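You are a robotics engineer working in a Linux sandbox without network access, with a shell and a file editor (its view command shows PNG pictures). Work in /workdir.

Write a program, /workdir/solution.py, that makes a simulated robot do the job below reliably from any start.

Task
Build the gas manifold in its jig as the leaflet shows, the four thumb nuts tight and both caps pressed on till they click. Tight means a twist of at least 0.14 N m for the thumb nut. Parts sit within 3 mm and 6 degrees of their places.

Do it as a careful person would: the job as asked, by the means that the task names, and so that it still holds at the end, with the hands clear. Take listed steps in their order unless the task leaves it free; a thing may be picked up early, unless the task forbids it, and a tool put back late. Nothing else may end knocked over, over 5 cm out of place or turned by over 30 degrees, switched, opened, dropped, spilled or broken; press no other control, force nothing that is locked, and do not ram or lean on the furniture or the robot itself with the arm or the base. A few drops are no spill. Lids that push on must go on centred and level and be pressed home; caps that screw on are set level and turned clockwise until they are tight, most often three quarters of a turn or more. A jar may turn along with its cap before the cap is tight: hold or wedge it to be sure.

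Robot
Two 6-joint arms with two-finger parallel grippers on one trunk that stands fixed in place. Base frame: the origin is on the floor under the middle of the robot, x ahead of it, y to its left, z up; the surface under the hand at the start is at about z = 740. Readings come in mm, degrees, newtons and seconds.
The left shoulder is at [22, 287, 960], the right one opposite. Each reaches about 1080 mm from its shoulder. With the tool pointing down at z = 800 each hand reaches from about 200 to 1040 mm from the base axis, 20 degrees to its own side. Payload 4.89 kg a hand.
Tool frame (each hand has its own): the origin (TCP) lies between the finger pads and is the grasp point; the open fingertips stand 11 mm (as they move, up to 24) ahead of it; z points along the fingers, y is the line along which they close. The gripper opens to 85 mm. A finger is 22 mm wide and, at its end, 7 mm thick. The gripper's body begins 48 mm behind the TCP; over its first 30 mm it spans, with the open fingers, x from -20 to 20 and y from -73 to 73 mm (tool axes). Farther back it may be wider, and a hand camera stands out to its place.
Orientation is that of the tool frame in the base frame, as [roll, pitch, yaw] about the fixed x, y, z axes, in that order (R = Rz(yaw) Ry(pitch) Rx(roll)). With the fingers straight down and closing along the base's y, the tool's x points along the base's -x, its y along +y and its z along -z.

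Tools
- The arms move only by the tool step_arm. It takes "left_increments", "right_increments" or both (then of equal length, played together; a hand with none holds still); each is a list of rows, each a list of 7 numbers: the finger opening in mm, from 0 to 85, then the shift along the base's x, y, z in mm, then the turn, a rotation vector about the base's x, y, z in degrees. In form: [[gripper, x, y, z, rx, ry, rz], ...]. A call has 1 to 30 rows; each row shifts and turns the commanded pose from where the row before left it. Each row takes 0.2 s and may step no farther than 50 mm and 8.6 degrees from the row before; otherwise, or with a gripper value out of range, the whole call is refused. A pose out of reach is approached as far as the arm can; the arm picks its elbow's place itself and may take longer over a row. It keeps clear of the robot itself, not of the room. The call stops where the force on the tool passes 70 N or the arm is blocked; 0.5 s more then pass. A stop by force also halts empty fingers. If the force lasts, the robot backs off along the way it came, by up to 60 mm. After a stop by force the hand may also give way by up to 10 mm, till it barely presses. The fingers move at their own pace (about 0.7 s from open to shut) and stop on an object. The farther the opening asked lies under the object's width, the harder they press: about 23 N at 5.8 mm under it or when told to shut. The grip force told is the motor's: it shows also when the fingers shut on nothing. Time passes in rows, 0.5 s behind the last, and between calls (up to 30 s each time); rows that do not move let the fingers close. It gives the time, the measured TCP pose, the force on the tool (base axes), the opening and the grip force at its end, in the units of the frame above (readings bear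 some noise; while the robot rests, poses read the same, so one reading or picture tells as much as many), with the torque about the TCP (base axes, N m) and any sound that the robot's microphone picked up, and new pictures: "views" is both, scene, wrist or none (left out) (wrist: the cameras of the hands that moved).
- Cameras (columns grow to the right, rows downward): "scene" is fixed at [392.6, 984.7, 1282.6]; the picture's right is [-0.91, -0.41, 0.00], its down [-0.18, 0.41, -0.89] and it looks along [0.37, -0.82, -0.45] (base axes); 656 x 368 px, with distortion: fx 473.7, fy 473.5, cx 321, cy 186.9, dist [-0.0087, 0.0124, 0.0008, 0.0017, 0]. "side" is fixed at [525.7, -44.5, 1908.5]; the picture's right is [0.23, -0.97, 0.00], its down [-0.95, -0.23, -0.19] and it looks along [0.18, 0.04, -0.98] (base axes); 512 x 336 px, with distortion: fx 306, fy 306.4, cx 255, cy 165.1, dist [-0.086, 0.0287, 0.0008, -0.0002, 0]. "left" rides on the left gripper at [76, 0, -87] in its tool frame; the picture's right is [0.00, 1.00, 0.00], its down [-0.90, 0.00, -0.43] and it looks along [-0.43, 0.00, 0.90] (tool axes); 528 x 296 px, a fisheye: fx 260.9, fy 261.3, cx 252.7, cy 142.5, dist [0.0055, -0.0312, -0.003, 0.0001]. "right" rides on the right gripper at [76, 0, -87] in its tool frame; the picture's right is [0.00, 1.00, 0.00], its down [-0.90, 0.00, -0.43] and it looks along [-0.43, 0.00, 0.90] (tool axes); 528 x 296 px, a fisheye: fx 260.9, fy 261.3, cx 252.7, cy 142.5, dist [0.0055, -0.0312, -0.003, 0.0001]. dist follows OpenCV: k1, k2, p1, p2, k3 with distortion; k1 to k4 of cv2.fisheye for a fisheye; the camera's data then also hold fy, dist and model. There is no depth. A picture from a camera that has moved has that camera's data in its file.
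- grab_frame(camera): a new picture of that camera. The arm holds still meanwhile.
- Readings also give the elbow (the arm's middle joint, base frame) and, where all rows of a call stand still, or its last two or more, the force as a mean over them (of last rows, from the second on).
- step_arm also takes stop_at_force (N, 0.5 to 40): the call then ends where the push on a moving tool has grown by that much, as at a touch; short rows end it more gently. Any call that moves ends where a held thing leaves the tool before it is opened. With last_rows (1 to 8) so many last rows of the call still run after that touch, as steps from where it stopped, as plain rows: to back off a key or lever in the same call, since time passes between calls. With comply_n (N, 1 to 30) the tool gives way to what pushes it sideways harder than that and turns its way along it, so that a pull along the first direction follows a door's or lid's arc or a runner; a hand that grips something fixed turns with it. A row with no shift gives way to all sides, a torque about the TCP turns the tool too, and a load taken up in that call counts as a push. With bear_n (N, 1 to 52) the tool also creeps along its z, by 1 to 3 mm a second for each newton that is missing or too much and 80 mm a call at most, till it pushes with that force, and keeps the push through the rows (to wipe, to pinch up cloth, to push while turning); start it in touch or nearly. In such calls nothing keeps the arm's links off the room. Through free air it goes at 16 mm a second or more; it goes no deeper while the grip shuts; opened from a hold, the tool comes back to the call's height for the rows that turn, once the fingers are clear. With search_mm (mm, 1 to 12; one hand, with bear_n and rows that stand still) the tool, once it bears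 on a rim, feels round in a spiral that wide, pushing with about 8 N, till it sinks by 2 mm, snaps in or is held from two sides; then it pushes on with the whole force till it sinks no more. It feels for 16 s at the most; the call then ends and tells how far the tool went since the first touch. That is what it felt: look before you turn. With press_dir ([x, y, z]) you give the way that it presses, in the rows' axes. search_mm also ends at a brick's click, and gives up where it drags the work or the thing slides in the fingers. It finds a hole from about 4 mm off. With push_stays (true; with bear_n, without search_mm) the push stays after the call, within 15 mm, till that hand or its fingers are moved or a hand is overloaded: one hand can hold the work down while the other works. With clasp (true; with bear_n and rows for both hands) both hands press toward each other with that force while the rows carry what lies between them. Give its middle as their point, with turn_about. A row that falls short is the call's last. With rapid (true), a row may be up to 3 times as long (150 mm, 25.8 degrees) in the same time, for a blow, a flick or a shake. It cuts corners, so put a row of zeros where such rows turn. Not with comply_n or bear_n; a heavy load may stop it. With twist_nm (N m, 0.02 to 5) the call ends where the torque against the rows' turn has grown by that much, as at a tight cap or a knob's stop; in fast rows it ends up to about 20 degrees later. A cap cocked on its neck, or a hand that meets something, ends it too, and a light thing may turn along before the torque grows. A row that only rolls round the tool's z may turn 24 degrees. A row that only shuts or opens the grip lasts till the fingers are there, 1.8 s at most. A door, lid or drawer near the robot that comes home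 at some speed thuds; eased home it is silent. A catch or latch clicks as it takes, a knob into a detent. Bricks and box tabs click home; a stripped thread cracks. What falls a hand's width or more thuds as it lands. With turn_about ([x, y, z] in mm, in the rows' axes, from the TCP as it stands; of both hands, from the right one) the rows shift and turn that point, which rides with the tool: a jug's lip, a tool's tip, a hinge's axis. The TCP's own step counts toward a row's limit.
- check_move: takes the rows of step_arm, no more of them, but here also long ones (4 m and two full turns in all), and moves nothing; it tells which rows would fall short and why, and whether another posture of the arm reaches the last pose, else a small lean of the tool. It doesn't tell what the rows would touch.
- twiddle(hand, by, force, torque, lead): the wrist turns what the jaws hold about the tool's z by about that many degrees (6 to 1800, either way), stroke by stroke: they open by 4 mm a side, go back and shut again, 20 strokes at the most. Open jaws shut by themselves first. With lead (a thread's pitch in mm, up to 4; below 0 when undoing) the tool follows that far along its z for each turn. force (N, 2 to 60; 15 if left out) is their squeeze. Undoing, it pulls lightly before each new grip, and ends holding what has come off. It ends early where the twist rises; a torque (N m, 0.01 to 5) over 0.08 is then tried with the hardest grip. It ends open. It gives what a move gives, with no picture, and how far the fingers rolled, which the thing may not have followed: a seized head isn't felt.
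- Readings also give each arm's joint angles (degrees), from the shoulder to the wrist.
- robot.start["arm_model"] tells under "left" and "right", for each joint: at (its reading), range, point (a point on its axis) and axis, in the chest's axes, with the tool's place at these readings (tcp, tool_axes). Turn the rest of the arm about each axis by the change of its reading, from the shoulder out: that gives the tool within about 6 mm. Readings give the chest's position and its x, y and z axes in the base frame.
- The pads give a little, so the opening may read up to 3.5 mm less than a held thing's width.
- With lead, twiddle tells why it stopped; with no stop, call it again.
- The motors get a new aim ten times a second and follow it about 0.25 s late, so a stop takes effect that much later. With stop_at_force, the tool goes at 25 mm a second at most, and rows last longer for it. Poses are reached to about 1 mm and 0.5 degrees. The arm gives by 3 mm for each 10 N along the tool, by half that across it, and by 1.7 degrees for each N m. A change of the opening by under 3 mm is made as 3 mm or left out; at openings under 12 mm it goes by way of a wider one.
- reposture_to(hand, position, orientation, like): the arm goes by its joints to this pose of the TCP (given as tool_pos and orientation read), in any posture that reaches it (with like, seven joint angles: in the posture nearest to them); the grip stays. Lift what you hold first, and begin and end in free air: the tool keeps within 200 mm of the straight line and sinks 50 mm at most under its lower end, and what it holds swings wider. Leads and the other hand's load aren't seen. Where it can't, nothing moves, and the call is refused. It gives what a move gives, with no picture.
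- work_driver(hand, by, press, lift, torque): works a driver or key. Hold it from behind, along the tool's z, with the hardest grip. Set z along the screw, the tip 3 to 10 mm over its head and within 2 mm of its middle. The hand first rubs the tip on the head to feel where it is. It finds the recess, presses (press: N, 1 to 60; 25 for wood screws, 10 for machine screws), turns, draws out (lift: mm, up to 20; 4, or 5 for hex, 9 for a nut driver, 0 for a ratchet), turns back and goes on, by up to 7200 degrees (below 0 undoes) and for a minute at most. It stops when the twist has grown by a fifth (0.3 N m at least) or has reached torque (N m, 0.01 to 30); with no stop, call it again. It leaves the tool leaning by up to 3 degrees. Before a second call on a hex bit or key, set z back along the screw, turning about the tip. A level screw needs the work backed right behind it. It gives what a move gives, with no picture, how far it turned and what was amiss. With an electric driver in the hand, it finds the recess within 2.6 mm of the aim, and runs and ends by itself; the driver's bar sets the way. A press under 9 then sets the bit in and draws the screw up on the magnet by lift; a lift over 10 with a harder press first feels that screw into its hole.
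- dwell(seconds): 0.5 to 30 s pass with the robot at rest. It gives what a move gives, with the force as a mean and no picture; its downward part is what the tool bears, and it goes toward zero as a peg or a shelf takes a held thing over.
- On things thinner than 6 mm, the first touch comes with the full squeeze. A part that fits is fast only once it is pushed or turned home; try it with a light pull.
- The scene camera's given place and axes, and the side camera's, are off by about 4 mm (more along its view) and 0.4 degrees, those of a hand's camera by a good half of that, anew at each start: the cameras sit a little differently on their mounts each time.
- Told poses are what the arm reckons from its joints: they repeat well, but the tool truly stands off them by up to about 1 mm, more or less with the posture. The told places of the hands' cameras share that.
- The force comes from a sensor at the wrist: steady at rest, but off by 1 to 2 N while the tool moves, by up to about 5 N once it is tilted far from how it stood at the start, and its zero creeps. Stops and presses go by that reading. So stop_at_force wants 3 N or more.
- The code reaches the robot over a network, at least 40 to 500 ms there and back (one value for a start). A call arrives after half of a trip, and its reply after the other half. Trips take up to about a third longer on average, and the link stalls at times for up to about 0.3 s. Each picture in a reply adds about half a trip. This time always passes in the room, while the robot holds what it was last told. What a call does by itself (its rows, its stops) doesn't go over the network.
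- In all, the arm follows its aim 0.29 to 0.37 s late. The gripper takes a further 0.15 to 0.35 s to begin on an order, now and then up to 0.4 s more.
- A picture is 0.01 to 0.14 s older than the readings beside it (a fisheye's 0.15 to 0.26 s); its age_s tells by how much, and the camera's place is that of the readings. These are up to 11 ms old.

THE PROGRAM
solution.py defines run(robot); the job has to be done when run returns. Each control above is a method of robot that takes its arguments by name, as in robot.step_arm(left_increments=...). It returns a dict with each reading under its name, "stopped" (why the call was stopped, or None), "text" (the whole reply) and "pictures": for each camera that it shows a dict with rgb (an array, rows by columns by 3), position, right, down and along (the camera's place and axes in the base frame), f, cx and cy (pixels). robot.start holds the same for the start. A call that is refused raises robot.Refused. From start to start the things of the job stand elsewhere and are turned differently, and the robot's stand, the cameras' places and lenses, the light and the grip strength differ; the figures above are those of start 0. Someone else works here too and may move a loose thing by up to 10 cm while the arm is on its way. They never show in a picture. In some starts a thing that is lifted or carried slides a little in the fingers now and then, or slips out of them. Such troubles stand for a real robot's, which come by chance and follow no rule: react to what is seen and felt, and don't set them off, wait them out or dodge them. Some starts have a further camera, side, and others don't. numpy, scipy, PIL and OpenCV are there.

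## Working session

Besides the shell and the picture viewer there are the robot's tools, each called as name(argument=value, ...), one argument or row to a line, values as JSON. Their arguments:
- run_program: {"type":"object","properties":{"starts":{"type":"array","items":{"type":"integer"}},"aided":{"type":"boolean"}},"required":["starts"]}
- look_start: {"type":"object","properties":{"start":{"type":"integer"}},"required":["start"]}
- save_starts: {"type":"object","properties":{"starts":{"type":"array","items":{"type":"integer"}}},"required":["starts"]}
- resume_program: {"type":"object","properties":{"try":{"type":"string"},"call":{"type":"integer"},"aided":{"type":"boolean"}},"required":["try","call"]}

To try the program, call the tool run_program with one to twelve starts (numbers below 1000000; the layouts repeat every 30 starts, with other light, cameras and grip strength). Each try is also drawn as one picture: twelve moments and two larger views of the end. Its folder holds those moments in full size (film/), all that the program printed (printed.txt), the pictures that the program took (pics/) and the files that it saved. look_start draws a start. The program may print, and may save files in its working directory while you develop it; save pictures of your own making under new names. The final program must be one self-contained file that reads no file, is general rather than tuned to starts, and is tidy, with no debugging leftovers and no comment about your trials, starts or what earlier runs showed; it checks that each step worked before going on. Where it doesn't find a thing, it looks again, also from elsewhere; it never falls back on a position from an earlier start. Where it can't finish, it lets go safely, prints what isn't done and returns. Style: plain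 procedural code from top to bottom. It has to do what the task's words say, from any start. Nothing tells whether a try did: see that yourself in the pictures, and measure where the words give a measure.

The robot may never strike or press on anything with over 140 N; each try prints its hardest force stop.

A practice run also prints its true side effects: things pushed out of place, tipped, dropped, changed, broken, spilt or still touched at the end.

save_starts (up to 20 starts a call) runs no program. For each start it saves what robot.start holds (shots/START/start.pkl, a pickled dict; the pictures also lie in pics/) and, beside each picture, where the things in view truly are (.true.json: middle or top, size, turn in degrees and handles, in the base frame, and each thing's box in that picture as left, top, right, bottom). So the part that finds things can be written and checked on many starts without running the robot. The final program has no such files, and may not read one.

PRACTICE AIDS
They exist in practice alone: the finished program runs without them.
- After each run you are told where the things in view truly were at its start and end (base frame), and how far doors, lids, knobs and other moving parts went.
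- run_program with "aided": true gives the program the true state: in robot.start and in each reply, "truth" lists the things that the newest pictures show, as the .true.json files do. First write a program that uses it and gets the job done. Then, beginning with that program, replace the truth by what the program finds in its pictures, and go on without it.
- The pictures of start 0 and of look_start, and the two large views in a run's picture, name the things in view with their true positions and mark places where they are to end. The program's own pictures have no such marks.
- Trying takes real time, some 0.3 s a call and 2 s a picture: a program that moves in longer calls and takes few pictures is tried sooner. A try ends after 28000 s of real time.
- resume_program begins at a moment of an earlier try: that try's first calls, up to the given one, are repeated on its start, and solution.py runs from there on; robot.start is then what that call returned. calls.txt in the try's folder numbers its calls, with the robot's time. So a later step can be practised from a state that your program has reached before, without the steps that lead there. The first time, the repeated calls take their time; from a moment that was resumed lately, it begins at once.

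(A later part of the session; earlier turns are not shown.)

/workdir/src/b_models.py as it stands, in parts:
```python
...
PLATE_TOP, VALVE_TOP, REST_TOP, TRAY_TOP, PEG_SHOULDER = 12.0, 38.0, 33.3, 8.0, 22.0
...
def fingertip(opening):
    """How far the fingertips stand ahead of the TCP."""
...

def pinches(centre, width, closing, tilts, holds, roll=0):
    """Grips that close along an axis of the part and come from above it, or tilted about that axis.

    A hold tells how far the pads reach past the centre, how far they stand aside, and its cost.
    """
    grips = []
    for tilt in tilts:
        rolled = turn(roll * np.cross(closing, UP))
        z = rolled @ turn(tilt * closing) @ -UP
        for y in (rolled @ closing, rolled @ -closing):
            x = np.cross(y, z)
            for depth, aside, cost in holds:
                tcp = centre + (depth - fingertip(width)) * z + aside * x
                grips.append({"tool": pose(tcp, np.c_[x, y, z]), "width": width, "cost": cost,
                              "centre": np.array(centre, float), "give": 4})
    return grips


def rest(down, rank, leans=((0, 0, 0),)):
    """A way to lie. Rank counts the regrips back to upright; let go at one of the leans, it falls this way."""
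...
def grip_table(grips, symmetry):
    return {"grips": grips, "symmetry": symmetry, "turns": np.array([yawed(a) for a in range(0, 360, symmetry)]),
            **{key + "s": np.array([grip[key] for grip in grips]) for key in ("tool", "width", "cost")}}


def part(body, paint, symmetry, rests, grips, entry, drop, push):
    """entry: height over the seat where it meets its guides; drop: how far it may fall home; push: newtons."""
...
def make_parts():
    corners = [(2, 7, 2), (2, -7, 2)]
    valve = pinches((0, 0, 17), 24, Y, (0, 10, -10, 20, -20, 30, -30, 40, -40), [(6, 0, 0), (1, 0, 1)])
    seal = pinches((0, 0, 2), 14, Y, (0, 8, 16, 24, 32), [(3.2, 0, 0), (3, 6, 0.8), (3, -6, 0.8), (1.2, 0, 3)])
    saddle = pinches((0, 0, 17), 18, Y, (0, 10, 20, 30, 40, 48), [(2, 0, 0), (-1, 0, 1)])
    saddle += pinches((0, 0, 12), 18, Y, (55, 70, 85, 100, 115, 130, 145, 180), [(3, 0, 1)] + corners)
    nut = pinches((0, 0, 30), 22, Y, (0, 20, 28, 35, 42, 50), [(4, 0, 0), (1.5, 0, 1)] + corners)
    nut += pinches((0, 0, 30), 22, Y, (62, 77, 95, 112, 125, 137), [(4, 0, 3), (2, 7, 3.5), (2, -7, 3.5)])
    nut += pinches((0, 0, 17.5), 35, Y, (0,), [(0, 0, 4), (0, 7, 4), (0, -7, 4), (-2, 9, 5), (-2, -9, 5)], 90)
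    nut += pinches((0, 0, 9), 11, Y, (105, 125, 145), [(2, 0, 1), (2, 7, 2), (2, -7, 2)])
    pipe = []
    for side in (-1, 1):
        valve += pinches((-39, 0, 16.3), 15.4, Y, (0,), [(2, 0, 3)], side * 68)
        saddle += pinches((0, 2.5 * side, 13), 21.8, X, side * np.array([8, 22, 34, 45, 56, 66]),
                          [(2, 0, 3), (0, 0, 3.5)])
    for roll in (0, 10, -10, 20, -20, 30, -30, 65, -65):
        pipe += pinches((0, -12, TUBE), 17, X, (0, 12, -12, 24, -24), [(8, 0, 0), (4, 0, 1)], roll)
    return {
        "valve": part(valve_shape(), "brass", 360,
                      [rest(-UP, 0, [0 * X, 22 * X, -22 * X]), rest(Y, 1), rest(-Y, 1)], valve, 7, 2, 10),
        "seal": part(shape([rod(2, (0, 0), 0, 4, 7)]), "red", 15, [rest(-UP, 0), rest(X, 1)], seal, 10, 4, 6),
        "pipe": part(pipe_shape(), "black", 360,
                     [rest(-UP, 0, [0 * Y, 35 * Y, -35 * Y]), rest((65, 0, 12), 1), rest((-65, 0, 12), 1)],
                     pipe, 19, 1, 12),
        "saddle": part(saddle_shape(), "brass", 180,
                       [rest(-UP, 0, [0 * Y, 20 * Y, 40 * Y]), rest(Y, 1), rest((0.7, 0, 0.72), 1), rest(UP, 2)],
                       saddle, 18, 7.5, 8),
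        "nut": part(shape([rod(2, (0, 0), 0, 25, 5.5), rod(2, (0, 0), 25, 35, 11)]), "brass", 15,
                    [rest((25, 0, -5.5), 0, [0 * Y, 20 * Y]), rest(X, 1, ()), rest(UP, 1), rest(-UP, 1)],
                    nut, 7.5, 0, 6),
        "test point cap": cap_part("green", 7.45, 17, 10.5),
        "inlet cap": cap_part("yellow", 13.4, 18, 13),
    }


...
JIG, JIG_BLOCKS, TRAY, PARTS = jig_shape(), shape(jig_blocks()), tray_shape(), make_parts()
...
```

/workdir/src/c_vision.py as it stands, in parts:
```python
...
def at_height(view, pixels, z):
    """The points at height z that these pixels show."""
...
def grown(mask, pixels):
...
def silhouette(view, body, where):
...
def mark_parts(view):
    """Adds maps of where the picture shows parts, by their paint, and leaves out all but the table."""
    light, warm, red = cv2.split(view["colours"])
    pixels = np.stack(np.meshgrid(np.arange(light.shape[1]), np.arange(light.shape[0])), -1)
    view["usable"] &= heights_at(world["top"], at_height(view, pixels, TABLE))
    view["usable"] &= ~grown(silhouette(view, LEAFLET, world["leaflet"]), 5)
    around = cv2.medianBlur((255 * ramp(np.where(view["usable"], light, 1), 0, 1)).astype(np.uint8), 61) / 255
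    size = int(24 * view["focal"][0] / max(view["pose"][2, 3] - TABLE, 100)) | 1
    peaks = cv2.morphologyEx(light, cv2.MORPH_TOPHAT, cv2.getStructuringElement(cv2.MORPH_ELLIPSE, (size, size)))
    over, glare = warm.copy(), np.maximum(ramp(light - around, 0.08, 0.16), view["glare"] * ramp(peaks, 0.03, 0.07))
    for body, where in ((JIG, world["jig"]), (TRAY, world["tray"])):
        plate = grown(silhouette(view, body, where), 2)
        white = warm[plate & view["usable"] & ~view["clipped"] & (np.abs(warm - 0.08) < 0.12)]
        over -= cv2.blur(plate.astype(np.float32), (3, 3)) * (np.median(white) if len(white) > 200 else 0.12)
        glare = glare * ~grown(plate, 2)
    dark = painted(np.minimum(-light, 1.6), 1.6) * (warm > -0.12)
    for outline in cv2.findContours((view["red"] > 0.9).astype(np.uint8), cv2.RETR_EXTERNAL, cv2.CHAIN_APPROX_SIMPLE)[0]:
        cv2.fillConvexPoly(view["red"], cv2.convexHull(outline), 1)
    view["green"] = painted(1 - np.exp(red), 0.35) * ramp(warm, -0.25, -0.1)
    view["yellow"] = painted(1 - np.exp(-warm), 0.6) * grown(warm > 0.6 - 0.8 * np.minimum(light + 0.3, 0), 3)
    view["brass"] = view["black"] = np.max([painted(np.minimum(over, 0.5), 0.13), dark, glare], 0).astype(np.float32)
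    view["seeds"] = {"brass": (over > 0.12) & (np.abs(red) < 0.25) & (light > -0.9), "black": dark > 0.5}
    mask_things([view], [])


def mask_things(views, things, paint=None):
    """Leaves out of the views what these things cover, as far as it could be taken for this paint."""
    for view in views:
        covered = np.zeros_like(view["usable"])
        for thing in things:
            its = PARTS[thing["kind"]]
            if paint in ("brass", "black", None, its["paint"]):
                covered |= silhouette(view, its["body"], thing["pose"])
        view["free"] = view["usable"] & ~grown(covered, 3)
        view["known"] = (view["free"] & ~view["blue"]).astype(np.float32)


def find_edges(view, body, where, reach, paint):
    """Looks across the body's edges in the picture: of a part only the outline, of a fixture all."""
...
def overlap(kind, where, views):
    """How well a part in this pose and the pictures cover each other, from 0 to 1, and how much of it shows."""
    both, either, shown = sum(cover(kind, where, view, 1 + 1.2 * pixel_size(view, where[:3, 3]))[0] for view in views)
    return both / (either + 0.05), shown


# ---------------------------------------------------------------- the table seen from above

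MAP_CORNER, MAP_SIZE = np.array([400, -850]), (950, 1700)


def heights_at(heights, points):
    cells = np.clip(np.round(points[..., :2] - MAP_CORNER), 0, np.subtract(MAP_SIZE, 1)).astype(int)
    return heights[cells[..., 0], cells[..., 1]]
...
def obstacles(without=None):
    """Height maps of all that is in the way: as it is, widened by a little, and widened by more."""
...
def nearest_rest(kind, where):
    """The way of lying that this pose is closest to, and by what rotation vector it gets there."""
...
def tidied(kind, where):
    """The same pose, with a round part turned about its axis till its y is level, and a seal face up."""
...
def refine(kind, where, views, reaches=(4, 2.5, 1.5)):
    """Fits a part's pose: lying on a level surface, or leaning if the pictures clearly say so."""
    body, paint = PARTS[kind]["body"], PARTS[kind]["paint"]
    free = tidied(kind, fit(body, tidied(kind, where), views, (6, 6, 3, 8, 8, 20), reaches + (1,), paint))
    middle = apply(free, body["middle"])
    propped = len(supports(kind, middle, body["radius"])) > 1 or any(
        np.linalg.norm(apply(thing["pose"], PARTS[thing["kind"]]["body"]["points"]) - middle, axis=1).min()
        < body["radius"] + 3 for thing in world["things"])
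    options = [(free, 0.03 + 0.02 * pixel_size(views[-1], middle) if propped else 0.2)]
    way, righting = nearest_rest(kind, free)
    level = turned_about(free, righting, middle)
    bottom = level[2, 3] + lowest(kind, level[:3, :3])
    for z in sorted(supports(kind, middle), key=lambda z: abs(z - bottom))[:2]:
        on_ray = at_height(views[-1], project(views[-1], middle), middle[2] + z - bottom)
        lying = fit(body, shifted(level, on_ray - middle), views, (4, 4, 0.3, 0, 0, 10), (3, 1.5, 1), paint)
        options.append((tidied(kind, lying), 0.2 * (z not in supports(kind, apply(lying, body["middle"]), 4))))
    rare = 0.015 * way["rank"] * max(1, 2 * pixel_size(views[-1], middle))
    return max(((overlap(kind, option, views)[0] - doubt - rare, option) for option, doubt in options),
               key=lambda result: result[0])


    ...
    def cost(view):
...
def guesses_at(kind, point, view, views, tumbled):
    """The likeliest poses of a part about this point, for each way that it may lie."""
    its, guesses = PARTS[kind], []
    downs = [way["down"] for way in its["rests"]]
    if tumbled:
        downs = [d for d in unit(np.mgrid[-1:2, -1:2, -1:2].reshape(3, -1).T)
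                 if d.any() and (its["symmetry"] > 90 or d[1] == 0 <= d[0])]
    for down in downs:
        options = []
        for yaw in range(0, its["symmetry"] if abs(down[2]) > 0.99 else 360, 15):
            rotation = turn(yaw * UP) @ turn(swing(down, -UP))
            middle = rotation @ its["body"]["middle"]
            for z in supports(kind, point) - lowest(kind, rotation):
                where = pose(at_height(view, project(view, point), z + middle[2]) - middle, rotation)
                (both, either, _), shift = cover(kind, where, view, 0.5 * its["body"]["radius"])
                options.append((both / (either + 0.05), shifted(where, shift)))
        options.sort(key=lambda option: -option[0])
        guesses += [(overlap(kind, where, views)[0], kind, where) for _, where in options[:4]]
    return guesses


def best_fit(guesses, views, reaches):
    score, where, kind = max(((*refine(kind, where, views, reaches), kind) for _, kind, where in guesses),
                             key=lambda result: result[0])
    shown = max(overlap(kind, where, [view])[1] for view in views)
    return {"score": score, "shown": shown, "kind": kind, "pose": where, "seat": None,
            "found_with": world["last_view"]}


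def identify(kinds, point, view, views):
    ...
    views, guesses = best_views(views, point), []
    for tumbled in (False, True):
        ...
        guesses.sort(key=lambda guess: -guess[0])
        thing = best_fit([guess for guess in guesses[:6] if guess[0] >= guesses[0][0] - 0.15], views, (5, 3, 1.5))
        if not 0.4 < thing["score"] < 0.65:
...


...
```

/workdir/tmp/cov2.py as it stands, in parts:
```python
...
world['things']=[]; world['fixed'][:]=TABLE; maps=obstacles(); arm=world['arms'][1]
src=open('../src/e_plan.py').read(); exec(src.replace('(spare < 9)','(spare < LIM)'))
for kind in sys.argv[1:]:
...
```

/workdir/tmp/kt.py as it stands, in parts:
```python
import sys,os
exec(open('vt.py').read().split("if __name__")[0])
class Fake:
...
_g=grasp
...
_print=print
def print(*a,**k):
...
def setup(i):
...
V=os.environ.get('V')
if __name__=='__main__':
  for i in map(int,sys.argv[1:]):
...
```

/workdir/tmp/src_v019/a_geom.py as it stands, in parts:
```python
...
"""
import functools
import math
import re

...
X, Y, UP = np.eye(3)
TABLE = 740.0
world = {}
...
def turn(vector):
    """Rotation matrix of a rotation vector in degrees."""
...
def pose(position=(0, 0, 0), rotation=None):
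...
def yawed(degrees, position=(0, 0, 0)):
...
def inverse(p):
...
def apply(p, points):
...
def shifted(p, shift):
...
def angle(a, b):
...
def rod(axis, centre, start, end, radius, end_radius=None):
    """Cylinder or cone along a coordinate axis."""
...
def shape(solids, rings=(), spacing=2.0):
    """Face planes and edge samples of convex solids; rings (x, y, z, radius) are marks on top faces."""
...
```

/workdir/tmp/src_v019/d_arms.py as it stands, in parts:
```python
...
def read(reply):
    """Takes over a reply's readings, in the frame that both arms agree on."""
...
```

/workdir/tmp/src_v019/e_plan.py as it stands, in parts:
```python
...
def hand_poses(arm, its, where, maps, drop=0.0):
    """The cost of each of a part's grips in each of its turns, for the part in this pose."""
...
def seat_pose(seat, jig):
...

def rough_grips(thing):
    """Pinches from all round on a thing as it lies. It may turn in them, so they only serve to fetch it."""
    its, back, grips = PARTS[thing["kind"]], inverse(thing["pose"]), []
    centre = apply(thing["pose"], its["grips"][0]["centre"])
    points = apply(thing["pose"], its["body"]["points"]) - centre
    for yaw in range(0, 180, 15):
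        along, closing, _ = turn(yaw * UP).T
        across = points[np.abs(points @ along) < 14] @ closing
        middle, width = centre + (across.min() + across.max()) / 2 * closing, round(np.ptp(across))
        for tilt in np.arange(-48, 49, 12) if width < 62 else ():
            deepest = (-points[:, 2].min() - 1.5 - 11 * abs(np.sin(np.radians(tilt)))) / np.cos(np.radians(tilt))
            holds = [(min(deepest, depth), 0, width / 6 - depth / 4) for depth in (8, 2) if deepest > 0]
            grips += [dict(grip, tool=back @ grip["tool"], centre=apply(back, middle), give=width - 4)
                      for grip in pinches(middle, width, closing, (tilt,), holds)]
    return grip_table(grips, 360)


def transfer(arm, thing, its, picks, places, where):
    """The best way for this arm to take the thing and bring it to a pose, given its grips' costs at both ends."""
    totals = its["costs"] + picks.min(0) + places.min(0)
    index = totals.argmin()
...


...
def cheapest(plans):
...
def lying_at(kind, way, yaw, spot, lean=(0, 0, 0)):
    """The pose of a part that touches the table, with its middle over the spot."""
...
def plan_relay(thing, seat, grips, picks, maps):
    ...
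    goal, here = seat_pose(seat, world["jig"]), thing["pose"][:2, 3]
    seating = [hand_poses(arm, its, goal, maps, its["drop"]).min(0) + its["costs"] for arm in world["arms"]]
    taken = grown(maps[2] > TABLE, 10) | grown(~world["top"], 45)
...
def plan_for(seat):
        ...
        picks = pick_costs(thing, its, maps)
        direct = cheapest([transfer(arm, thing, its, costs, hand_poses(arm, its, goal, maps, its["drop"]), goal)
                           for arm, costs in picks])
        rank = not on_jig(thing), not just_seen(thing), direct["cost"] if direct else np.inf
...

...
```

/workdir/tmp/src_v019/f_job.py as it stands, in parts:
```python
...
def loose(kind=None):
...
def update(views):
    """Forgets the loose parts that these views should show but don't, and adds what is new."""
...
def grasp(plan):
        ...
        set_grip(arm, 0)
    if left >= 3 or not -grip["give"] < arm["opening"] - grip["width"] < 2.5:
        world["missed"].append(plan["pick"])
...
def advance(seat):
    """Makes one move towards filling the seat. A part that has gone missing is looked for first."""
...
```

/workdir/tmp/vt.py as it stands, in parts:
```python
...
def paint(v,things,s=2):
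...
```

View /workdir/tmp/a.png

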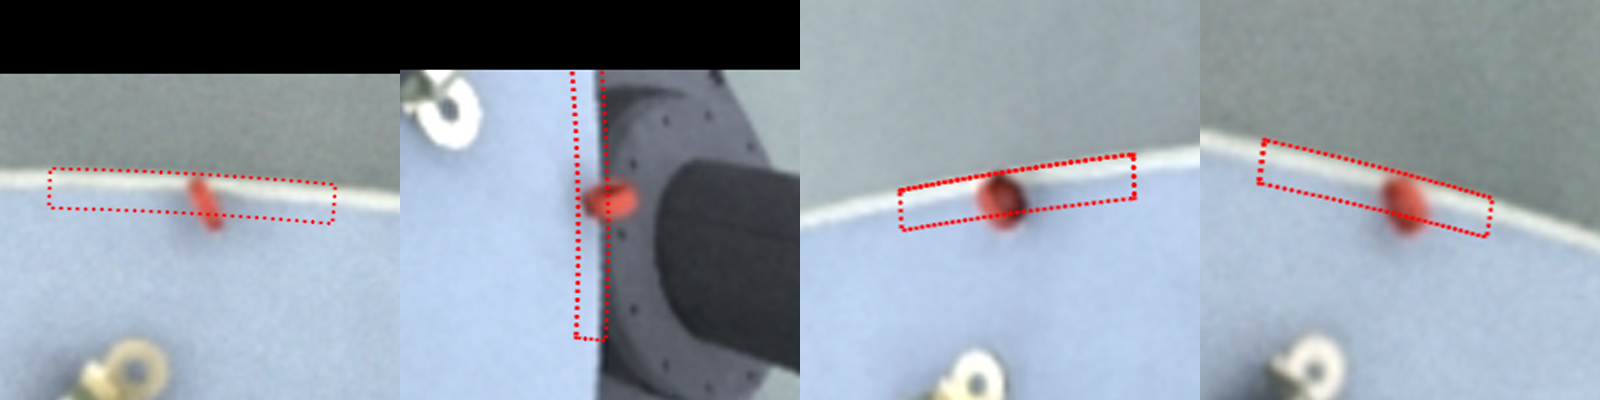

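```bash
cd /workdir; python - <<'EOF'
p='src/c_vision.py'; s=open(p).read()
s=s.replace('''    view["usable"] &= heights_at(world["top"], at_height(view, pixels, TABLE))
''','''    ground = at_height(view, pixels, TABLE)
    view["usable"] &= heights_at(grown(world["top"], 22), ground)
    view["rim"] = ~heights_at(world["top"], ground)
''')
s=s.replace('''    """Leaves out of the views what these things cover, as far as it could be taken for this paint."""
    for view in views:
        covered = np.zeros_like(view["usable"])
        for thing in things:
            its = PARTS[thing["kind"]]
            if paint in ("brass", "black", None, its["paint"]):
                covered |= silhouette(view, its["body"], thing["pose"])
        view["free"] = view["usable"] & ~grown(covered, 3)
''','''    """Leaves out of the views these things and the table's rim, as far as they could be taken for this paint."""
    dull = paint in ("brass", "black", None)
    for view in views:
        covered = np.zeros_like(view["usable"])
        for thing in things:
            its = PARTS[thing["kind"]]
            if dull or paint == its["paint"]:
                covered |= silhouette(view, its["body"], thing["pose"])
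        view["free"] = view["usable"] & ~grown(covered, 3) & ~(view["rim"] & dull)
''')
s=s.replace('''    return both / (either + 0.05), shown

''','''    return both / (either + 0.05), shown


def detail(kind, where, views):
    """What share of the edges of a part in this pose the pictures show, inner ones too."""
    found = [find_edges(view, PARTS[kind]["body"], where, 1.0, None) for view in views]
    return np.concatenate([[0]] + [trust * np.exp(-(offsets / reach) ** 2 / 2)
                                   for _, _, offsets, trust, reach in filter(None, found)]).mean()

''')
s=s.replace('''    """Fits a part's pose: lying on a level surface, or leaning if the pictures clearly say so."""''','''    """Fits a part's pose: lying on a level surface, or leaning if the pictures clearly say so.

    Gives its merit against other poses, its score and the pose.
    """''')
s=s.replace('''    return max(((overlap(kind, option, views)[0] - doubt - rare, option) for option, doubt in options),
               key=lambda result: result[0])
''','''    scores = [(overlap(kind, option, views)[0] - doubt - rare, option) for option, doubt in options]
    return max(((score + 0.3 * detail(kind, option, views), score, option) for score, option in scores),
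               key=lambda result: result[0])
''')
s=s.replace('''    score, where, kind = max(((*refine(kind, where, views, reaches), kind) for _, kind, where in guesses),
                             key=lambda result: result[0])''','''    _, score, where, kind = max(((*refine(kind, where, views, reaches), kind) for _, kind, where in guesses),
                                key=lambda result: result[0])''')
s=s.replace('''        guesses += [(overlap(kind, where, views)[0], kind, where) for _, where in options[:4]]
''','''        guesses += sorted([(overlap(kind, where, views)[0], kind, where) for _, where in options[:5]],
                          key=lambda guess: -guess[0])[:3]
''')
s=s.replace("guesses[:6] if","guesses[:7] if")
open(p,'w').write(s)

p='src/b_models.py'; s=open(p).read()
s=s.replace('''"centre": np.array(centre, float), "give": 4})''','''"centre": np.array(centre, float), "least": width - 4})''')
s=s.replace('''        valve += pinches((-39, 0, 16.3), 15.4, Y, (0,), [(2, 0, 3)], side * 68)
''','''        for tilt in side * np.array([66, 78, 90]):
            beside_studs = np.array([0, 2 * side, 28]) + turn(tilt * X) @ (11 * side * Y)
            valve += pinches(beside_studs, 44, X, (tilt,), [(0, 0, 3)])
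''')
s=s.replace('''(1.2, 0, 3)])
''','''(1.2, 0, 3)])
    seal += pinches((0, 0, 2), 14, Y, (60, 75, 90, 105, 120), [(2, 0, 2)] + corners)
''')
s=s.replace('''        "seal": part(shape([rod(2, (0, 0), 0, 4, 7)]), "red", 15, [rest(-UP, 0), rest(X, 1)], seal, 10, 4, 6),
''','''        "seal": part(shape([rod(2, (0, 0), 0, 4, 7)]), "red", 15,
                     [rest(-UP, 0, [0 * Y, 30 * Y, -30 * Y, 45 * Y, -45 * Y]), rest(X, 1)], seal, 10, 4, 6),
''')
open(p,'w').write(s)

p='src/f_job.py'; s=open(p).read()
s=s.replace('''not -grip["give"] < arm["opening"] - grip["width"] < 2.5:''','''not grip["least"] < arm["opening"] < grip["width"] + 2.5:''')
open(p,'w').write(s)
p='src/e_plan.py'; s=open(p).read()
old=s[s.index("def rough_grips("):s.index("def transfer(")]
new='''def rough_grips(thing):
    """Pinches from all round on a thing as it lies. It may turn in them, so they only serve to fetch it."""
    its, back, grips = PARTS[thing["kind"]], inverse(thing["pose"]), []
    points, off_centre = apply(thing["pose"], its["body"]["points"]), min(its["body"]["radius"] / 3, 30)
    for yaw, aside in itertools.product(range(0, 180, 15), (0, off_centre, -off_centre)):
        along, closing, _ = turn(yaw * UP).T
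        centre = apply(thing["pose"], its["grips"][0]["centre"]) + aside * along
        across = (points - centre)[np.abs((points - centre) @ along) < 13] @ closing
        if len(across) < 10 or np.ptp(across) > 62:
            continue
        middle, width = centre + (across.min() + across.max()) / 2 * closing, round(np.ptp(across))
        for tilt in np.radians(np.arange(-48, 49, 12)):
            deepest = (centre[2] - points[:, 2].min() - 1.5 - 11 * abs(np.sin(tilt))) / np.cos(tilt)
            holds = [(min(deepest, depth), 0, width / 6 - depth / 4 + 4 * (aside != 0)) for depth in (8, 2)]
            grips += [dict(grip, tool=back @ grip["tool"], centre=apply(back, middle), least=2)
                      for grip in pinches(middle, width, closing, np.degrees([tilt]), holds) if deepest > 0]
    return grip_table(grips, 360)


'''
s=s.replace(old,new)
open(p,'w').write(s)
p='src/a_geom.py'; s=open(p).read()
s=s.replace("import functools\n","import functools\nimport itertools\n")
open(p,'w').write(s)
EOF
cd tmp; cat > rt.py <<'EOF'
"""recovery planner test: rt.py kind zone layouts... ; zone t(able), j(ig), y (tray)"""
import sys,os
exec(open('kt.py').read().split("if __name__=='__main__':")[0].replace("'vt.py').read().split(\"if __name__\")[0]","'vt.py').read().split('if __na'+'me__')[0]"))
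kind={'g':'test point cap','i':'inlet cap'}.get(sys.argv[1],sys.argv[1]); zone=sys.argv[2]
def grasp(p):
    F.w=p['grip']['width']; _g(p); LOG.append(('r' if p['grip']['least']==2 else '')+(f"R{nearest_rest(kind,p['lying'])[0]['rank']}" if 'lying' in p else 'D')+f"({angle(p['pick'][:3,2],-UP):.0f},{angle((p['goal']@p['turn']@p['grip']['tool'])[:3,2],-UP):.0f})")
stat={}
for i in map(int,sys.argv[3:]):
  rng=np.random.default_rng(i)
  for wi,way in enumerate(PARTS[kind]['rests']):
   for rep in range(int(os.environ.get('N',2))):
    setup(i); seats=world['seats']; own=[s for s in seats if s['kind']==kind]; seat=own[rng.integers(len(own))]
    for s in seats:
        if s is seat: break
        t=loose(s['kind'])[0]; t.update(seat=s,pose=seat_pose(s,world['jig'])); s['thing']=t
    th=loose(kind)[0]; world['things']=[t for t in world['things'] if t is th or t['kind']!=kind or t['seat']]
    maps=obstacles(th); home=th['pose'][:2,3]
    for k in range(3000):
        spot=home+rng.normal(size=2)*50 if zone=='t' else apply(world['jig' if zone=='j' else 'tray'],(rng.uniform(-55,55),rng.uniform(-200,180) if zone=='j' else rng.uniform(-75,75),0))[:2]
        P=shifted(lying_at(kind,way,rng.uniform(0,360),spot),{'t':0,'j':PLATE_TOP,'y':TRAY_TOP}[zone]*UP)
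        pts=apply(P,PARTS[kind]['body']['points'])
        if (heights_at(maps[0],pts)<pts[:,2]+.6).all() and heights_at(world['top'],pts).all(): break
    else: continue
    th['pose']=tidied(kind,P); F=world['robot']=Fake(); read(F.rep()); N={'inspect':0,'grasp':0}; LOG=[]; t0=time.time(); surplus=lambda k:0; res='LOOP'
    try:
        for k in range(14):
            advance(seat)
            if seat['done']: res='ok'; break
    except (KeyError,RuntimeError) as e: res='FAIL '+repr(e)[:30]
    stat.setdefault(wi,[]).append(res=='ok')
    if res!='ok' or V or len(LOG)>3: _print(i,'rest',wi,spot.round(),(spot-world['jig'][:2,3]).round(),'x',P[:2,0].round(1),'z',P[:2,2].round(1),res,' '.join(LOG),'cpu %.0f'%(time.time()-t0),flush=True)
_print(kind,zone,{k:f'{sum(v)}/{len(v)}' for k,v in stat.items()})
EOF
export OMP_NUM_THREADS=1; (V=1 N=1 python rt.py valve t 0 1 2 3 4 5 > o1.txt 2>&1 & V=1 N=1 python rt.py seal t 0 1 2 3 4 5 6 7 > o2.txt 2>&1; wait); cat o1.txt o2.txt
```

```text
0 rest 0 [875. 532.] [ 71. 420.] x [1.  0.1] z [ 0. -0.] ok D(0,0) cpu 0
0 rest 1 [854. 592.] [ 49. 479.] x [-0.8 -0.6] z [ 0.6 -0.8] ok R0(24,44) D(10,10) cpu 0
0 rest 2 [846. 437.] [ 42. 324.] x [ 0.4 -0.9] z [-0.9 -0.4] ok D(24,66) cpu 0
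1 rest 0 [836. 335.] [-19. 273.] x [ 0.9 -0.3] z [-0. -0.] ok D(0,0) cpu 0
1 rest 1 [848. 454.] [ -7. 392.] x [ 0.5 -0.9] z [0.9 0.5] ok R0(12,56) D(10,10) cpu 0
1 rest 2 [814. 333.] [-42. 271.] x [ 0. -1.] z [-1. -0.] ok R0(24,44) D(0,0) cpu 0
2 rest 0 [907. 274.] [102. 262.] x [0.8 0.5] z [ 0. -0.] ok D(10,10) cpu 0
2 rest 1 [822. 362.] [ 16. 349.] x [0.4 0.9] z [-0.9  0.4] ok R0(24,66) D(0,0) cpu 0
2 rest 2 [948. 267.] [142. 255.] x [-0.9 -0.4] z [-0.4  0.9] ok D(24,66) cpu 0
3 rest 0 [679. 438.] [-125.  326.] x [-0.9  0.4] z [0. 0.] ok D(0,0) cpu 0
3 rest 1 [684. 268.] [-121.  155.] x [ 1.  -0.3] z [0.3 1. ] ok D(24,66) cpu 0
3 rest 2 [656. 504.] [-148.  392.] x [-0.3  1. ] z [1.  0.3] ok R0(24,44) D(0,0) cpu 1
4 rest 0 [769. 519.] [-37. 406.] x [0.9 0.5] z [ 0. -0.] ok D(0,0) cpu 0
4 rest 1 [660. 530.] [-145.  418.] x [ 0.3 -0.9] z [0.9 0.3] ok R0(24,44) D(0,0) cpu 1
4 rest 2 [697. 448.] [-108.  335.] x [ 0.8 -0.6] z [-0.6 -0.8] ok D(24,66) cpu 0
5 rest 0 [701. 516.] [-104.  354.] x [-0.2  1. ] z [0. 0.] ok D(0,0) cpu 0
5 rest 1 [910. 460.] [105. 298.] x [ 1. -0.] z [0. 1.] ok R0(12,56) D(0,0) cpu 1
5 rest 2 [763. 381.] [-43. 219.] x [0.9 0.4] z [ 0.4 -0.9] ok rR1(0,0) D(24,66) cpu 1
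valve t {0: '6/6', 1: '6/6', 2: '6/6'}
0 rest 0 [ 861. -318.] [  57. -431.] x [ 0.9 -0.4] z [-0. -0.] ok rR0(0,0) D(0,0) cpu 9
0 rest 1 [ 783. -241.] [ -22. -353.] x [ 0. -0.] z [ 0.6 -0.8] ok rR1(24,24) R0(15,30) D(0,0) cpu 6
1 rest 0 [ 769. -263.] [ -86. -325.] x [-0.2  1. ] z [0. 0.] ok R0(0,0) D(0,0) cpu 2
1 rest 1 [ 808. -313.] [ -48. -375.] x [-0. -0.] z [-0.8 -0.7] ok R0(30,15) D(0,0) cpu 2
2 rest 0 [ 904. -288.] [  99. -300.] x [0.4 0.9] z [ 0. -0.] ok D(0,0) cpu 0
2 rest 1 [ 775. -282.] [ -31. -294.] x [-0. -0.] z [-0.7 -0.7] ok rR1(24,24) R0(30,15) D(0,0) cpu 6
3 rest 0 [ 686. -265.] [-119. -377.] x [-0.9 -0.5] z [-0.  0.] ok D(0,0) cpu 0
3 rest 1 [ 780. -218.] [ -25. -330.] x [ 0. -0.] z [ 1.  -0.3] ok rR1(24,24) R0(30,15) D(0,0) cpu 9
4 rest 0 [ 822. -325.] [  17. -437.] x [-1.  -0.3] z [-0.  0.] ok D(0,0) cpu 0
4 rest 1 [ 840. -360.] [  35. -472.] x [-0.  0.] z [-0.7  0.7] ok R0(58,2) D(0,0) cpu 2
5 rest 0 [ 748. -247.] [ -57. -409.] x [-0.2  1. ] z [0. 0.] ok R0(0,0) D(0,0) cpu 2
5 rest 1 [ 774. -157.] [ -31. -319.] x [ 0. -0.] z [ 1. -0.] ok R0(15,30) D(0,0) cpu 3
6 rest 0 [ 903. -382.] [  98. -444.] x [-0.7  0.7] z [0. 0.] ok D(0,0) cpu 0
6 rest 1 [ 751. -301.] [ -54. -363.] x [-0. -0.] z [-0.5 -0.9] ok R0(0,45) D(0,0) cpu 2
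7 rest 0 [ 791. -384.] [ -14. -447.] x [1. 0.] z [ 0. -0.] ok D(0,0) cpu 0
7 rest 1 [ 768. -296.] [ -38. -359.] x [-0. -0.] z [-0.9 -0.3] ok R0(30,15) D(0,0) cpu 2
seal t {0: '8/8', 1: '8/8'}
```

```bash
cd /workdir; python - <<'EOF'
p='src/b_models.py'; s=open(p).read()
s=s.replace('''def pinches(centre, width, closing, tilts, holds, roll=0):
    """Grips that close along an axis of the part and come from above it, or tilted about that axis.

    A hold tells how far the pads reach past the centre, how far they stand aside, and its cost.
''','''def pinches(centre, width, closing, tilts, holds, roll=0, firm=True):
    """Grips that close along an axis of the part and come from above it, or tilted about that axis.

    A hold tells how far the pads reach past the centre, how far they stand aside, and its cost.
    The part may turn in a grip that isn't firm, so that one is no good for seating it.
''')
s=s.replace('''"centre": np.array(centre, float), "least": width - 4})''','''"centre": np.array(centre, float), "firm": firm})''')
s=s.replace('''for key in ("tool", "width", "cost")}}''','''for key in ("tool", "width", "cost", "firm")}}''')
s=s.replace("valve += pinches(beside_studs, 44, X, (tilt,), [(0, 0, 3)])","valve += pinches(beside_studs, 44, X, (tilt,), [(0, 0, 3)], firm=False)")
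s=s.replace("seal += pinches((0, 0, 2), 14, Y, (60, 75, 90, 105, 120), [(2, 0, 2)] + corners)","seal += pinches((0, 0, 2), 14, Y, (60, 75, 90, 105, 120), [(2, 0, 2)] + corners, firm=False)")
open(p,'w').write(s)
p='src/f_job.py'; s=open(p).read()
s=s.replace('''not grip["least"] < arm["opening"] < grip["width"] + 2.5:''','''not (grip["width"] - 4 if grip["firm"] else 2) < arm["opening"] < grip["width"] + 2.5:''')
open(p,'w').write(s)
p='src/e_plan.py'; s=open(p).read()
s=s.replace('''centre=apply(back, middle), least=2)
                      for grip in pinches(middle, width, closing, np.degrees([tilt]), holds) if deepest > 0]''','''centre=apply(back, middle))
                      for grip in pinches(middle, width, closing, np.degrees([tilt]), holds, firm=False) if deepest > 0]''')
s=s.replace('''def rough_grips(thing):
    """Pinches from all round on a thing as it lies. It may turn in them, so they only serve to fetch it."""''','''def seat_costs(arm, seat, maps):
    its = PARTS[seat["kind"]]
    return np.where(its["firms"], hand_poses(arm, its, seat_pose(seat, world["jig"]), maps, its["drop"]), np.inf)


def rough_grips(thing):
    """Pinches from all round on a thing as it lies, to fetch it from where no other grip fits."""''')
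s=s.replace('''    seating = [hand_poses(arm, its, goal, maps, its["drop"]).min(0) + its["costs"] for arm in world["arms"]]''','''    seating = [seat_costs(arm, seat, maps).min(0) + its["costs"] for arm in world["arms"]]''')
s=s.replace('''        direct = cheapest([transfer(arm, thing, its, costs, hand_poses(arm, its, goal, maps, its["drop"]), goal)
                           for arm, costs in picks])''','''        direct = cheapest([transfer(arm, thing, its, costs, seat_costs(arm, seat, maps), goal) for arm, costs in picks])''')
open(p,'w').write(s)
EOF
cd tmp; sed -i "s/'r' if p\['grip'\]\['least'\]==2 else ''/'' if any(g is p['grip'] for g in PARTS[kind]['grips']) else 'r'/" rt.py
export OMP_NUM_THREADS=1; L="0 1 2 3 4 5 6 7 8 9"; ( (for k in valve saddle g pipe; do timeout 200 python rt.py $k t $L; done) > o1.txt 2>&1 &  (for k in nut i; do timeout 200 python rt.py $k t $L; done;  timeout 250 python rt.py seal y $L) > o2.txt 2>&1; wait); cat o1.txt o2.txt
```

```text
valve t {0: '20/20', 1: '20/20', 2: '20/20'}
2 rest 3 [1027. -341.] [ 221. -353.] x [-0.3 -0.9] z [-0.  0.] LOOP R1(35,9) rR1(12,12) rR1(12,12) rR1(12,12) rR1(12,12) rR1(12,12) rR1(12,12) cpu 29
4 rest 1 [1046.  -92.] [ 240. -204.] x [-0.8 -0.6] z [ 0.6 -0.8] LOOP rR1(36,36) rR1(24,24) rR1(24,24) rR1(24,24) rR1(24,24) rR1(24,24) rR1(24,24) cpu 18
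4 rest 3 [ 942. -297.] [ 137. -409.] x [-0.9  0.4] z [0. 0.] LOOP R1(35,9) rR1(12,12) rR1(12,12) rR1(12,12) rR1(12,12) rR1(12,12) rR1(12,12) cpu 27
4 rest 3 [ 936. -178.] [ 131. -290.] x [-0.8  0.6] z [0. 0.] LOOP R1(35,9) rR1(12,12) rR1(12,12) rR1(12,12) rR1(12,12) rR1(12,12) rR1(12,12) cpu 26
0 rest 1 [965. 115.] [161.   3.] x [ 0.2 -0. ] z [-1.  0.] LOOP rR1(36,36) rR1(24,24) rR1(12,12) rR1(12,12) rR1(12,12) rR1(12,12) rR1(12,12) cpu 4
0 rest 1 [944. 237.] [139. 125.] x [-0.2  0. ] z [ 1. -0.] LOOP rR1(12,12) rR1(12,12) rR1(12,12) rR1(12,12) rR1(12,12) rR1(12,12) rR1(12,12) cpu 4
0 rest 2 [934. 117.] [130.   5.] x [-0.2 -0. ] z [-1.  -0.1] LOOP rR1(12,12) rR1(0,0) rR1(0,0) rR1(0,0) rR1(0,0) rR1(0,0) rR1(0,0) cpu 3
0 rest 2 [957. 205.] [153.  92.] x [-0.2  0. ] z [-1.   0.2] LOOP rR1(12,12) rR1(12,12) rR1(12,12) rR1(12,12) rR1(12,12) rR1(12,12) rR1(12,12) cpu 3
1 rest 1 [1008.  144.] [153.  82.] x [ 0.2 -0. ] z [-1.   0.2] LOOP rR1(24,24) rR1(24,24) rR1(24,24) rR1(24,24) rR1(24,24) rR1(24,24) rR1(24,24) cpu 3
1 rest 1 [1021.  169.] [166. 107.] x [ 0.2 -0. ] z [-1.   0.2] LOOP rR1(36,36) rR1(24,24) rR1(24,24) rR1(24,24) rR1(24,24) rR1(24,24) rR1(24,24) cpu 3
1 rest 2 [1010.  203.] [155. 141.] x [-0.2  0. ] z [-1.   0.1] LOOP rR1(36,36) rR1(0,0) rR1(0,0) rR1(0,0) rR1(0,0) rR1(0,0) rR1(0,0) cpu 6
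1 rest 2 [972. 175.] [116. 113.] x [0.2 0. ] z [1. 0.] LOOP rR1(12,12) rR1(36,36) rR1(36,36) rR1(36,36) rR1(36,36) rR1(36,36) rR1(36,36) cpu 2
2 rest 1 [946. 162.] [140. 149.] x [0.2 0.1] z [-0.9 -0.4] LOOP rR1(24,24) rR1(24,24) rR1(24,24) rR1(24,24) rR1(24,24) rR1(24,24) rR1(24,24) cpu 4
2 rest 1 [931. -39.] [125. -52.] x [-0.2  0. ] z [ 1.  -0.2] LOOP rR1(24,24) rR1(24,24) rR1(24,24) rR1(24,24) rR1(24,24) rR1(24,24) rR1(24,24) cpu 4
2 rest 2 [978.  45.] [172.  33.] x [-0.2 -0. ] z [-1.  -0.1] LOOP rR1(36,36) rR1(36,36) rR1(36,36) rR1(36,36) rR1(36,36) rR1(36,36) rR1(36,36) cpu 3
2 rest 2 [981. -26.] [176. -39.] x [-0.2  0. ] z [-1.   0.1] LOOP rR1(36,36) rR1(36,36) rR1(36,36) rR1(36,36) rR1(36,36) rR1(36,36) rR1(36,36) cpu 4
3 rest 1 [913. 238.] [108. 126.] x [0.2 0. ] z [-1.  -0.2] LOOP rR1(0,0) rR1(0,0) rR1(0,0) rR1(0,0) rR1(0,0) rR1(0,0) rR1(0,0) cpu 3
3 rest 1 [955. 109.] [151.  -3.] x [-0.2  0.1] z [ 0.9 -0.3] LOOP rR1(24,24) rR1(12,12) rR1(12,12) rR1(12,12) rR1(12,12) rR1(12,12) rR1(12,12) cpu 4
3 rest 2 [935. 230.] [130. 118.] x [-0.2  0. ] z [-1.  0.] LOOP rR1(12,12) rR1(12,12) rR1(12,12) rR1(12,12) rR1(12,12) rR1(12,12) rR1(12,12) cpu 4
3 rest 2 [980. 332.] [175. 220.] x [-0.2 -0. ] z [-1. -0.] LOOP rR1(12,12) rR1(12,12) rR1(12,12) rR1(12,12) rR1(12,12) rR1(12,12) rR1(12,12) cpu 3
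4 rest 1 [932. 151.] [126.  38.] x [-0.2  0. ] z [ 1.  -0.2] LOOP rR1(12,12) rR1(12,12) rR1(12,12) rR1(12,12) rR1(12,12) rR1(12,12) rR1(12,12) cpu 4
4 rest 1 [909.  68.] [104. -44.] x [-0.2  0. ] z [ 1. -0.] LOOP rR1(12,12) rR1(12,12) rR1(12,12) rR1(12,12) rR1(12,12) rR1(12,12) rR1(12,12) cpu 4
4 rest 2 [981. 146.] [176.  33.] x [-0.2 -0. ] z [-1.  -0.1] LOOP rR1(24,24) rR1(12,12) rR1(12,12) rR1(12,12) rR1(12,12) rR1(12,12) rR1(12,12) cpu 4
5 rest 1 [941. 149.] [135. -13.] x [ 0.2 -0. ] z [-1.   0.1] LOOP rR1(24,24) rR1(24,24) rR1(24,24) rR1(24,24) rR1(24,24) rR1(24,24) rR1(24,24) cpu 4
5 rest 2 [986. 157.] [181.  -5.] x [-0.2 -0.1] z [-0.9 -0.3] LOOP rR1(24,24) rR1(24,24) rR1(24,24) rR1(24,24) rR1(24,24) rR1(24,24) rR1(24,24) cpu 4
5 rest 2 [987. 203.] [181.  41.] x [-0.2  0. ] z [-1.   0.1] LOOP rR1(24,24) rR1(24,24) rR1(24,24) rR1(24,24) rR1(24,24) rR1(24,24) rR1(24,24) cpu 4
6 rest 1 [1026.  428.] [221. 366.] x [-0.2 -0.1] z [0.9 0.3] LOOP rR1(12,12) rR1(0,0) rR1(12,12) rR1(12,12) rR1(12,12) rR1(12,12) rR1(12,12) cpu 4
6 rest 1 [1021.  362.] [216. 300.] x [-0.2  0. ] z [ 1.  -0.1] LOOP rR1(24,24) rR1(12,12) rR1(12,12) rR1(12,12) rR1(12,12) rR1(12,12) rR1(12,12) cpu 3
6 rest 2 [1057.  417.] [252. 355.] x [ 0.2 -0.1] z [ 0.9 -0.4] LOOP rR1(36,36) rR1(12,12) rR1(12,12) rR1(12,12) rR1(12,12) rR1(12,12) rR1(12,12) cpu 3
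7 rest 1 [923. 119.] [118.  56.] x [0.2 0.1] z [-0.9 -0.3] LOOP rR1(12,12) rR1(12,12) rR1(12,12) rR1(12,12) rR1(12,12) rR1(12,12) rR1(12,12) cpu 4
7 rest 1 [977.  85.] [172.  22.] x [-0.2 -0. ] z [1.  0.2] LOOP rR1(24,24) rR1(24,24) rR1(24,24) rR1(24,24) rR1(24,24) rR1(24,24) rR1(24,24) cpu 4
7 rest 2 [951.  33.] [145. -29.] x [-0.2 -0. ] z [-1. -0.] LOOP rR1(36,36) rR1(0,0) rR1(12,12) rR1(12,12) rR1(12,12) rR1(12,12) rR1(12,12) cpu 4
7 rest 2 [929.  56.] [124.  -7.] x [0.2 0. ] z [1.  0.1] LOOP rR1(24,24) rR1(24,24) rR1(12,12) rR1(12,12) rR1(12,12) rR1(12,12) rR1(12,12) cpu 3
8 rest 1 [943.  48.] [138. -64.] x [-0.2  0. ] z [ 1.  -0.1] LOOP rR1(24,24) rR1(12,12) rR1(12,12) rR1(12,12) rR1(12,12) rR1(12,12) rR1(12,12) cpu 4
8 rest 2 [995. 168.] [190.  57.] x [-0.2  0. ] z [-1.   0.2] LOOP rR1(36,36) rR1(24,24) rR1(24,24) rR1(24,24) rR1(24,24) rR1(24,24) rR1(24,24) cpu 4
8 rest 2 [918.  49.] [113. -63.] x [ 0.2 -0. ] z [ 1.  -0.1] LOOP rR1(24,24) rR1(24,24) rR1(24,24) rR1(24,24) rR1(24,24) rR1(24,24) rR1(24,24) cpu 3
9 rest 1 [922. 107.] [117. -55.] x [-0.2  0. ] z [ 1.  -0.1] LOOP rR1(12,12) rR1(12,12) rR1(12,12) rR1(12,12) rR1(12,12) rR1(12,12) rR1(12,12) cpu 4
9 rest 1 [939. 131.] [135. -31.] x [ 0.2 -0. ] z [-1.   0.1] LOOP rR1(12,12) rR1(12,12) rR1(12,12) rR1(12,12) rR1(12,12) rR1(12,12) rR1(12,12) cpu 4
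9 rest 2 [923. 242.] [118.  80.] x [ 0.2 -0. ] z [ 1.  -0.2] LOOP rR1(0,0) rR1(0,0) rR1(0,0) rR1(0,0) rR1(0,0) rR1(0,0) rR1(0,0) cpu 3
9 rest 2 [937. 248.] [132.  86.] x [ 0.2 -0. ] z [ 1.  -0.2] LOOP rR1(0,0) rR1(0,0) rR1(0,0) rR1(0,0) rR1(0,0) rR1(0,0) rR1(0,0) cpu 3
pipe t {0: '20/20', 1: '2/20', 2: '2/20'}
nut t {0: '20/20', 1: '20/20', 2: '20/20', 3: '20/20'}
inlet cap t {0: '20/20', 1: '20/20', 2: '20/20'}
seal y {0: '20/20', 1: '20/20'}
```

```bash
cd /workdir/tmp; cat > t12.py <<'EOF'
import sys,os
exec(open('kt.py').read().split("if __name__=='__main__':")[0].replace("'vt.py').read().split(\"if __name__\")[0]","'vt.py').read().split('if __na'+'me__')[0]"))
kind={'g':'test point cap','i':'inlet cap'}.get(sys.argv[1],sys.argv[1]); wi=int(sys.argv[2])
setup(4); world['things']=[]; maps=obstacles(); its=PARTS[kind]; way=its['rests'][wi]; spot=np.array([660,300.])
def desc(g):
    t=g['tool']; return f"w{g['width']} z{t[:3,2].round(2)} tip{apply(t,fingertip(g['width'])*UP).round(1)} c{g['cost']}"
def best(P,drop): return np.min([hand_poses(a,its,shifted(yawed(y,(*spot,0))@P,0*UP),maps,drop).min(0) for a in world['arms'] for y in range(0,360,30)],0)
world['fixed'][:]=TABLE; maps=obstacles()
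pk=best(lying_at(kind,way,0,np.zeros(2)),0)
pl=np.array([best(lying_at(kind,its['rests'][0],0,np.zeros(2),l),2) for l in its['rests'][0]['leans']])
for i,g in enumerate(its['grips']):
    if i%2==0 and (np.isfinite(pk[i]) or len(sys.argv)>3): print(desc(g),'pick %.1f'%pk[i],'place',pl[:,i])
EOF
python t12.py pipe 1; python t12.py saddle 1;  python t12.py g 1; python t12.py g 2
```

```text
w14.9 z[-0.71  0.   -0.71] tip[2.8 0.  2.8] c3 pick 1.7 place [inf]
w14.9 z[-0.71  0.   -0.71] tip[2.8 0.  2.8] c3 pick 1.7 place [inf]
w14.9 z[-0.71  0.    0.71] tip[-5.7  0.   5.7] c3 pick 1.7 place [inf]
w14.9 z[-0.71  0.    0.71] tip[-5.7  0.   5.7] c3 pick 1.7 place [inf]
```

```bash
cd /workdir/tmp; sed -i "s/if i%2==0 and/if g['tool'][:3,1].sum()>0 and/" t12.py; python t12.py pipe 1; echo; python t12.py saddle 1; echo; python t12.py g 1; echo; python t12.py g 2; echo; python t12.py pipe 1 all | tail -20 | head -10
```

```text
w21.8 z[ 0.   -0.91 -0.41] tip[ 0.  -2.5 13. ] c3.5 pick 0.5 place [inf inf inf]
w21.8 z[ 0.    0.91 -0.41] tip[ 0.   2.5 13. ] c3.5 pick 0.5 place [4.33 7.96  inf]

w14.9 z[-0.71  0.   -0.71] tip[2.8 0.  2.8] c3 pick 1.7 place [inf]
w14.9 z[-0.71  0.    0.71] tip[ 2.8  0.  14.2] c3 pick 1.7 place [inf]

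w14.9 z[-0.71  0.    0.71] tip[-5.7  0.   5.7] c3 pick 1.7 place [inf]

w17 z[ 0.91  0.   -0.42] tip[  7.3 -12.   13.8] c0 pick inf place [ inf 9.74  inf]
w17 z[ 0.91  0.   -0.42] tip[  3.6 -12.   15.5] c1 pick inf place [ inf 9.74  inf]
w17 z[ 0.89  0.21 -0.41] tip[  7.1 -10.3  13.9] c0 pick inf place [ inf 9.85  inf]
w17 z[ 0.89  0.21 -0.41] tip[  3.5 -11.2  15.5] c1 pick inf place [ inf 9.85  inf]
w17 z[ 0.89 -0.21 -0.41] tip[  7.1 -13.7  13.9] c0 pick inf place [ inf 9.84  inf]
w17 z[ 0.89 -0.21 -0.41] tip[  3.5 -12.8  15.5] c1 pick inf place [ inf 9.84  inf]
w17 z[ 0.83  0.41 -0.39] tip[ 6.6 -8.7 14.1] c0 pick inf place [  inf 10.16   inf]
w17 z[ 0.83  0.41 -0.39] tip[  3.3 -10.4  15.7] c1 pick inf place [  inf 10.16   inf]
w17 z[ 0.83 -0.41 -0.39] tip[  6.6 -15.3  14.1] c0 pick inf place [  inf 10.16   inf]
w17 z[ 0.83 -0.41 -0.39] tip[  3.3 -13.6  15.7] c1 pick inf place [  inf 10.16   inf]
```

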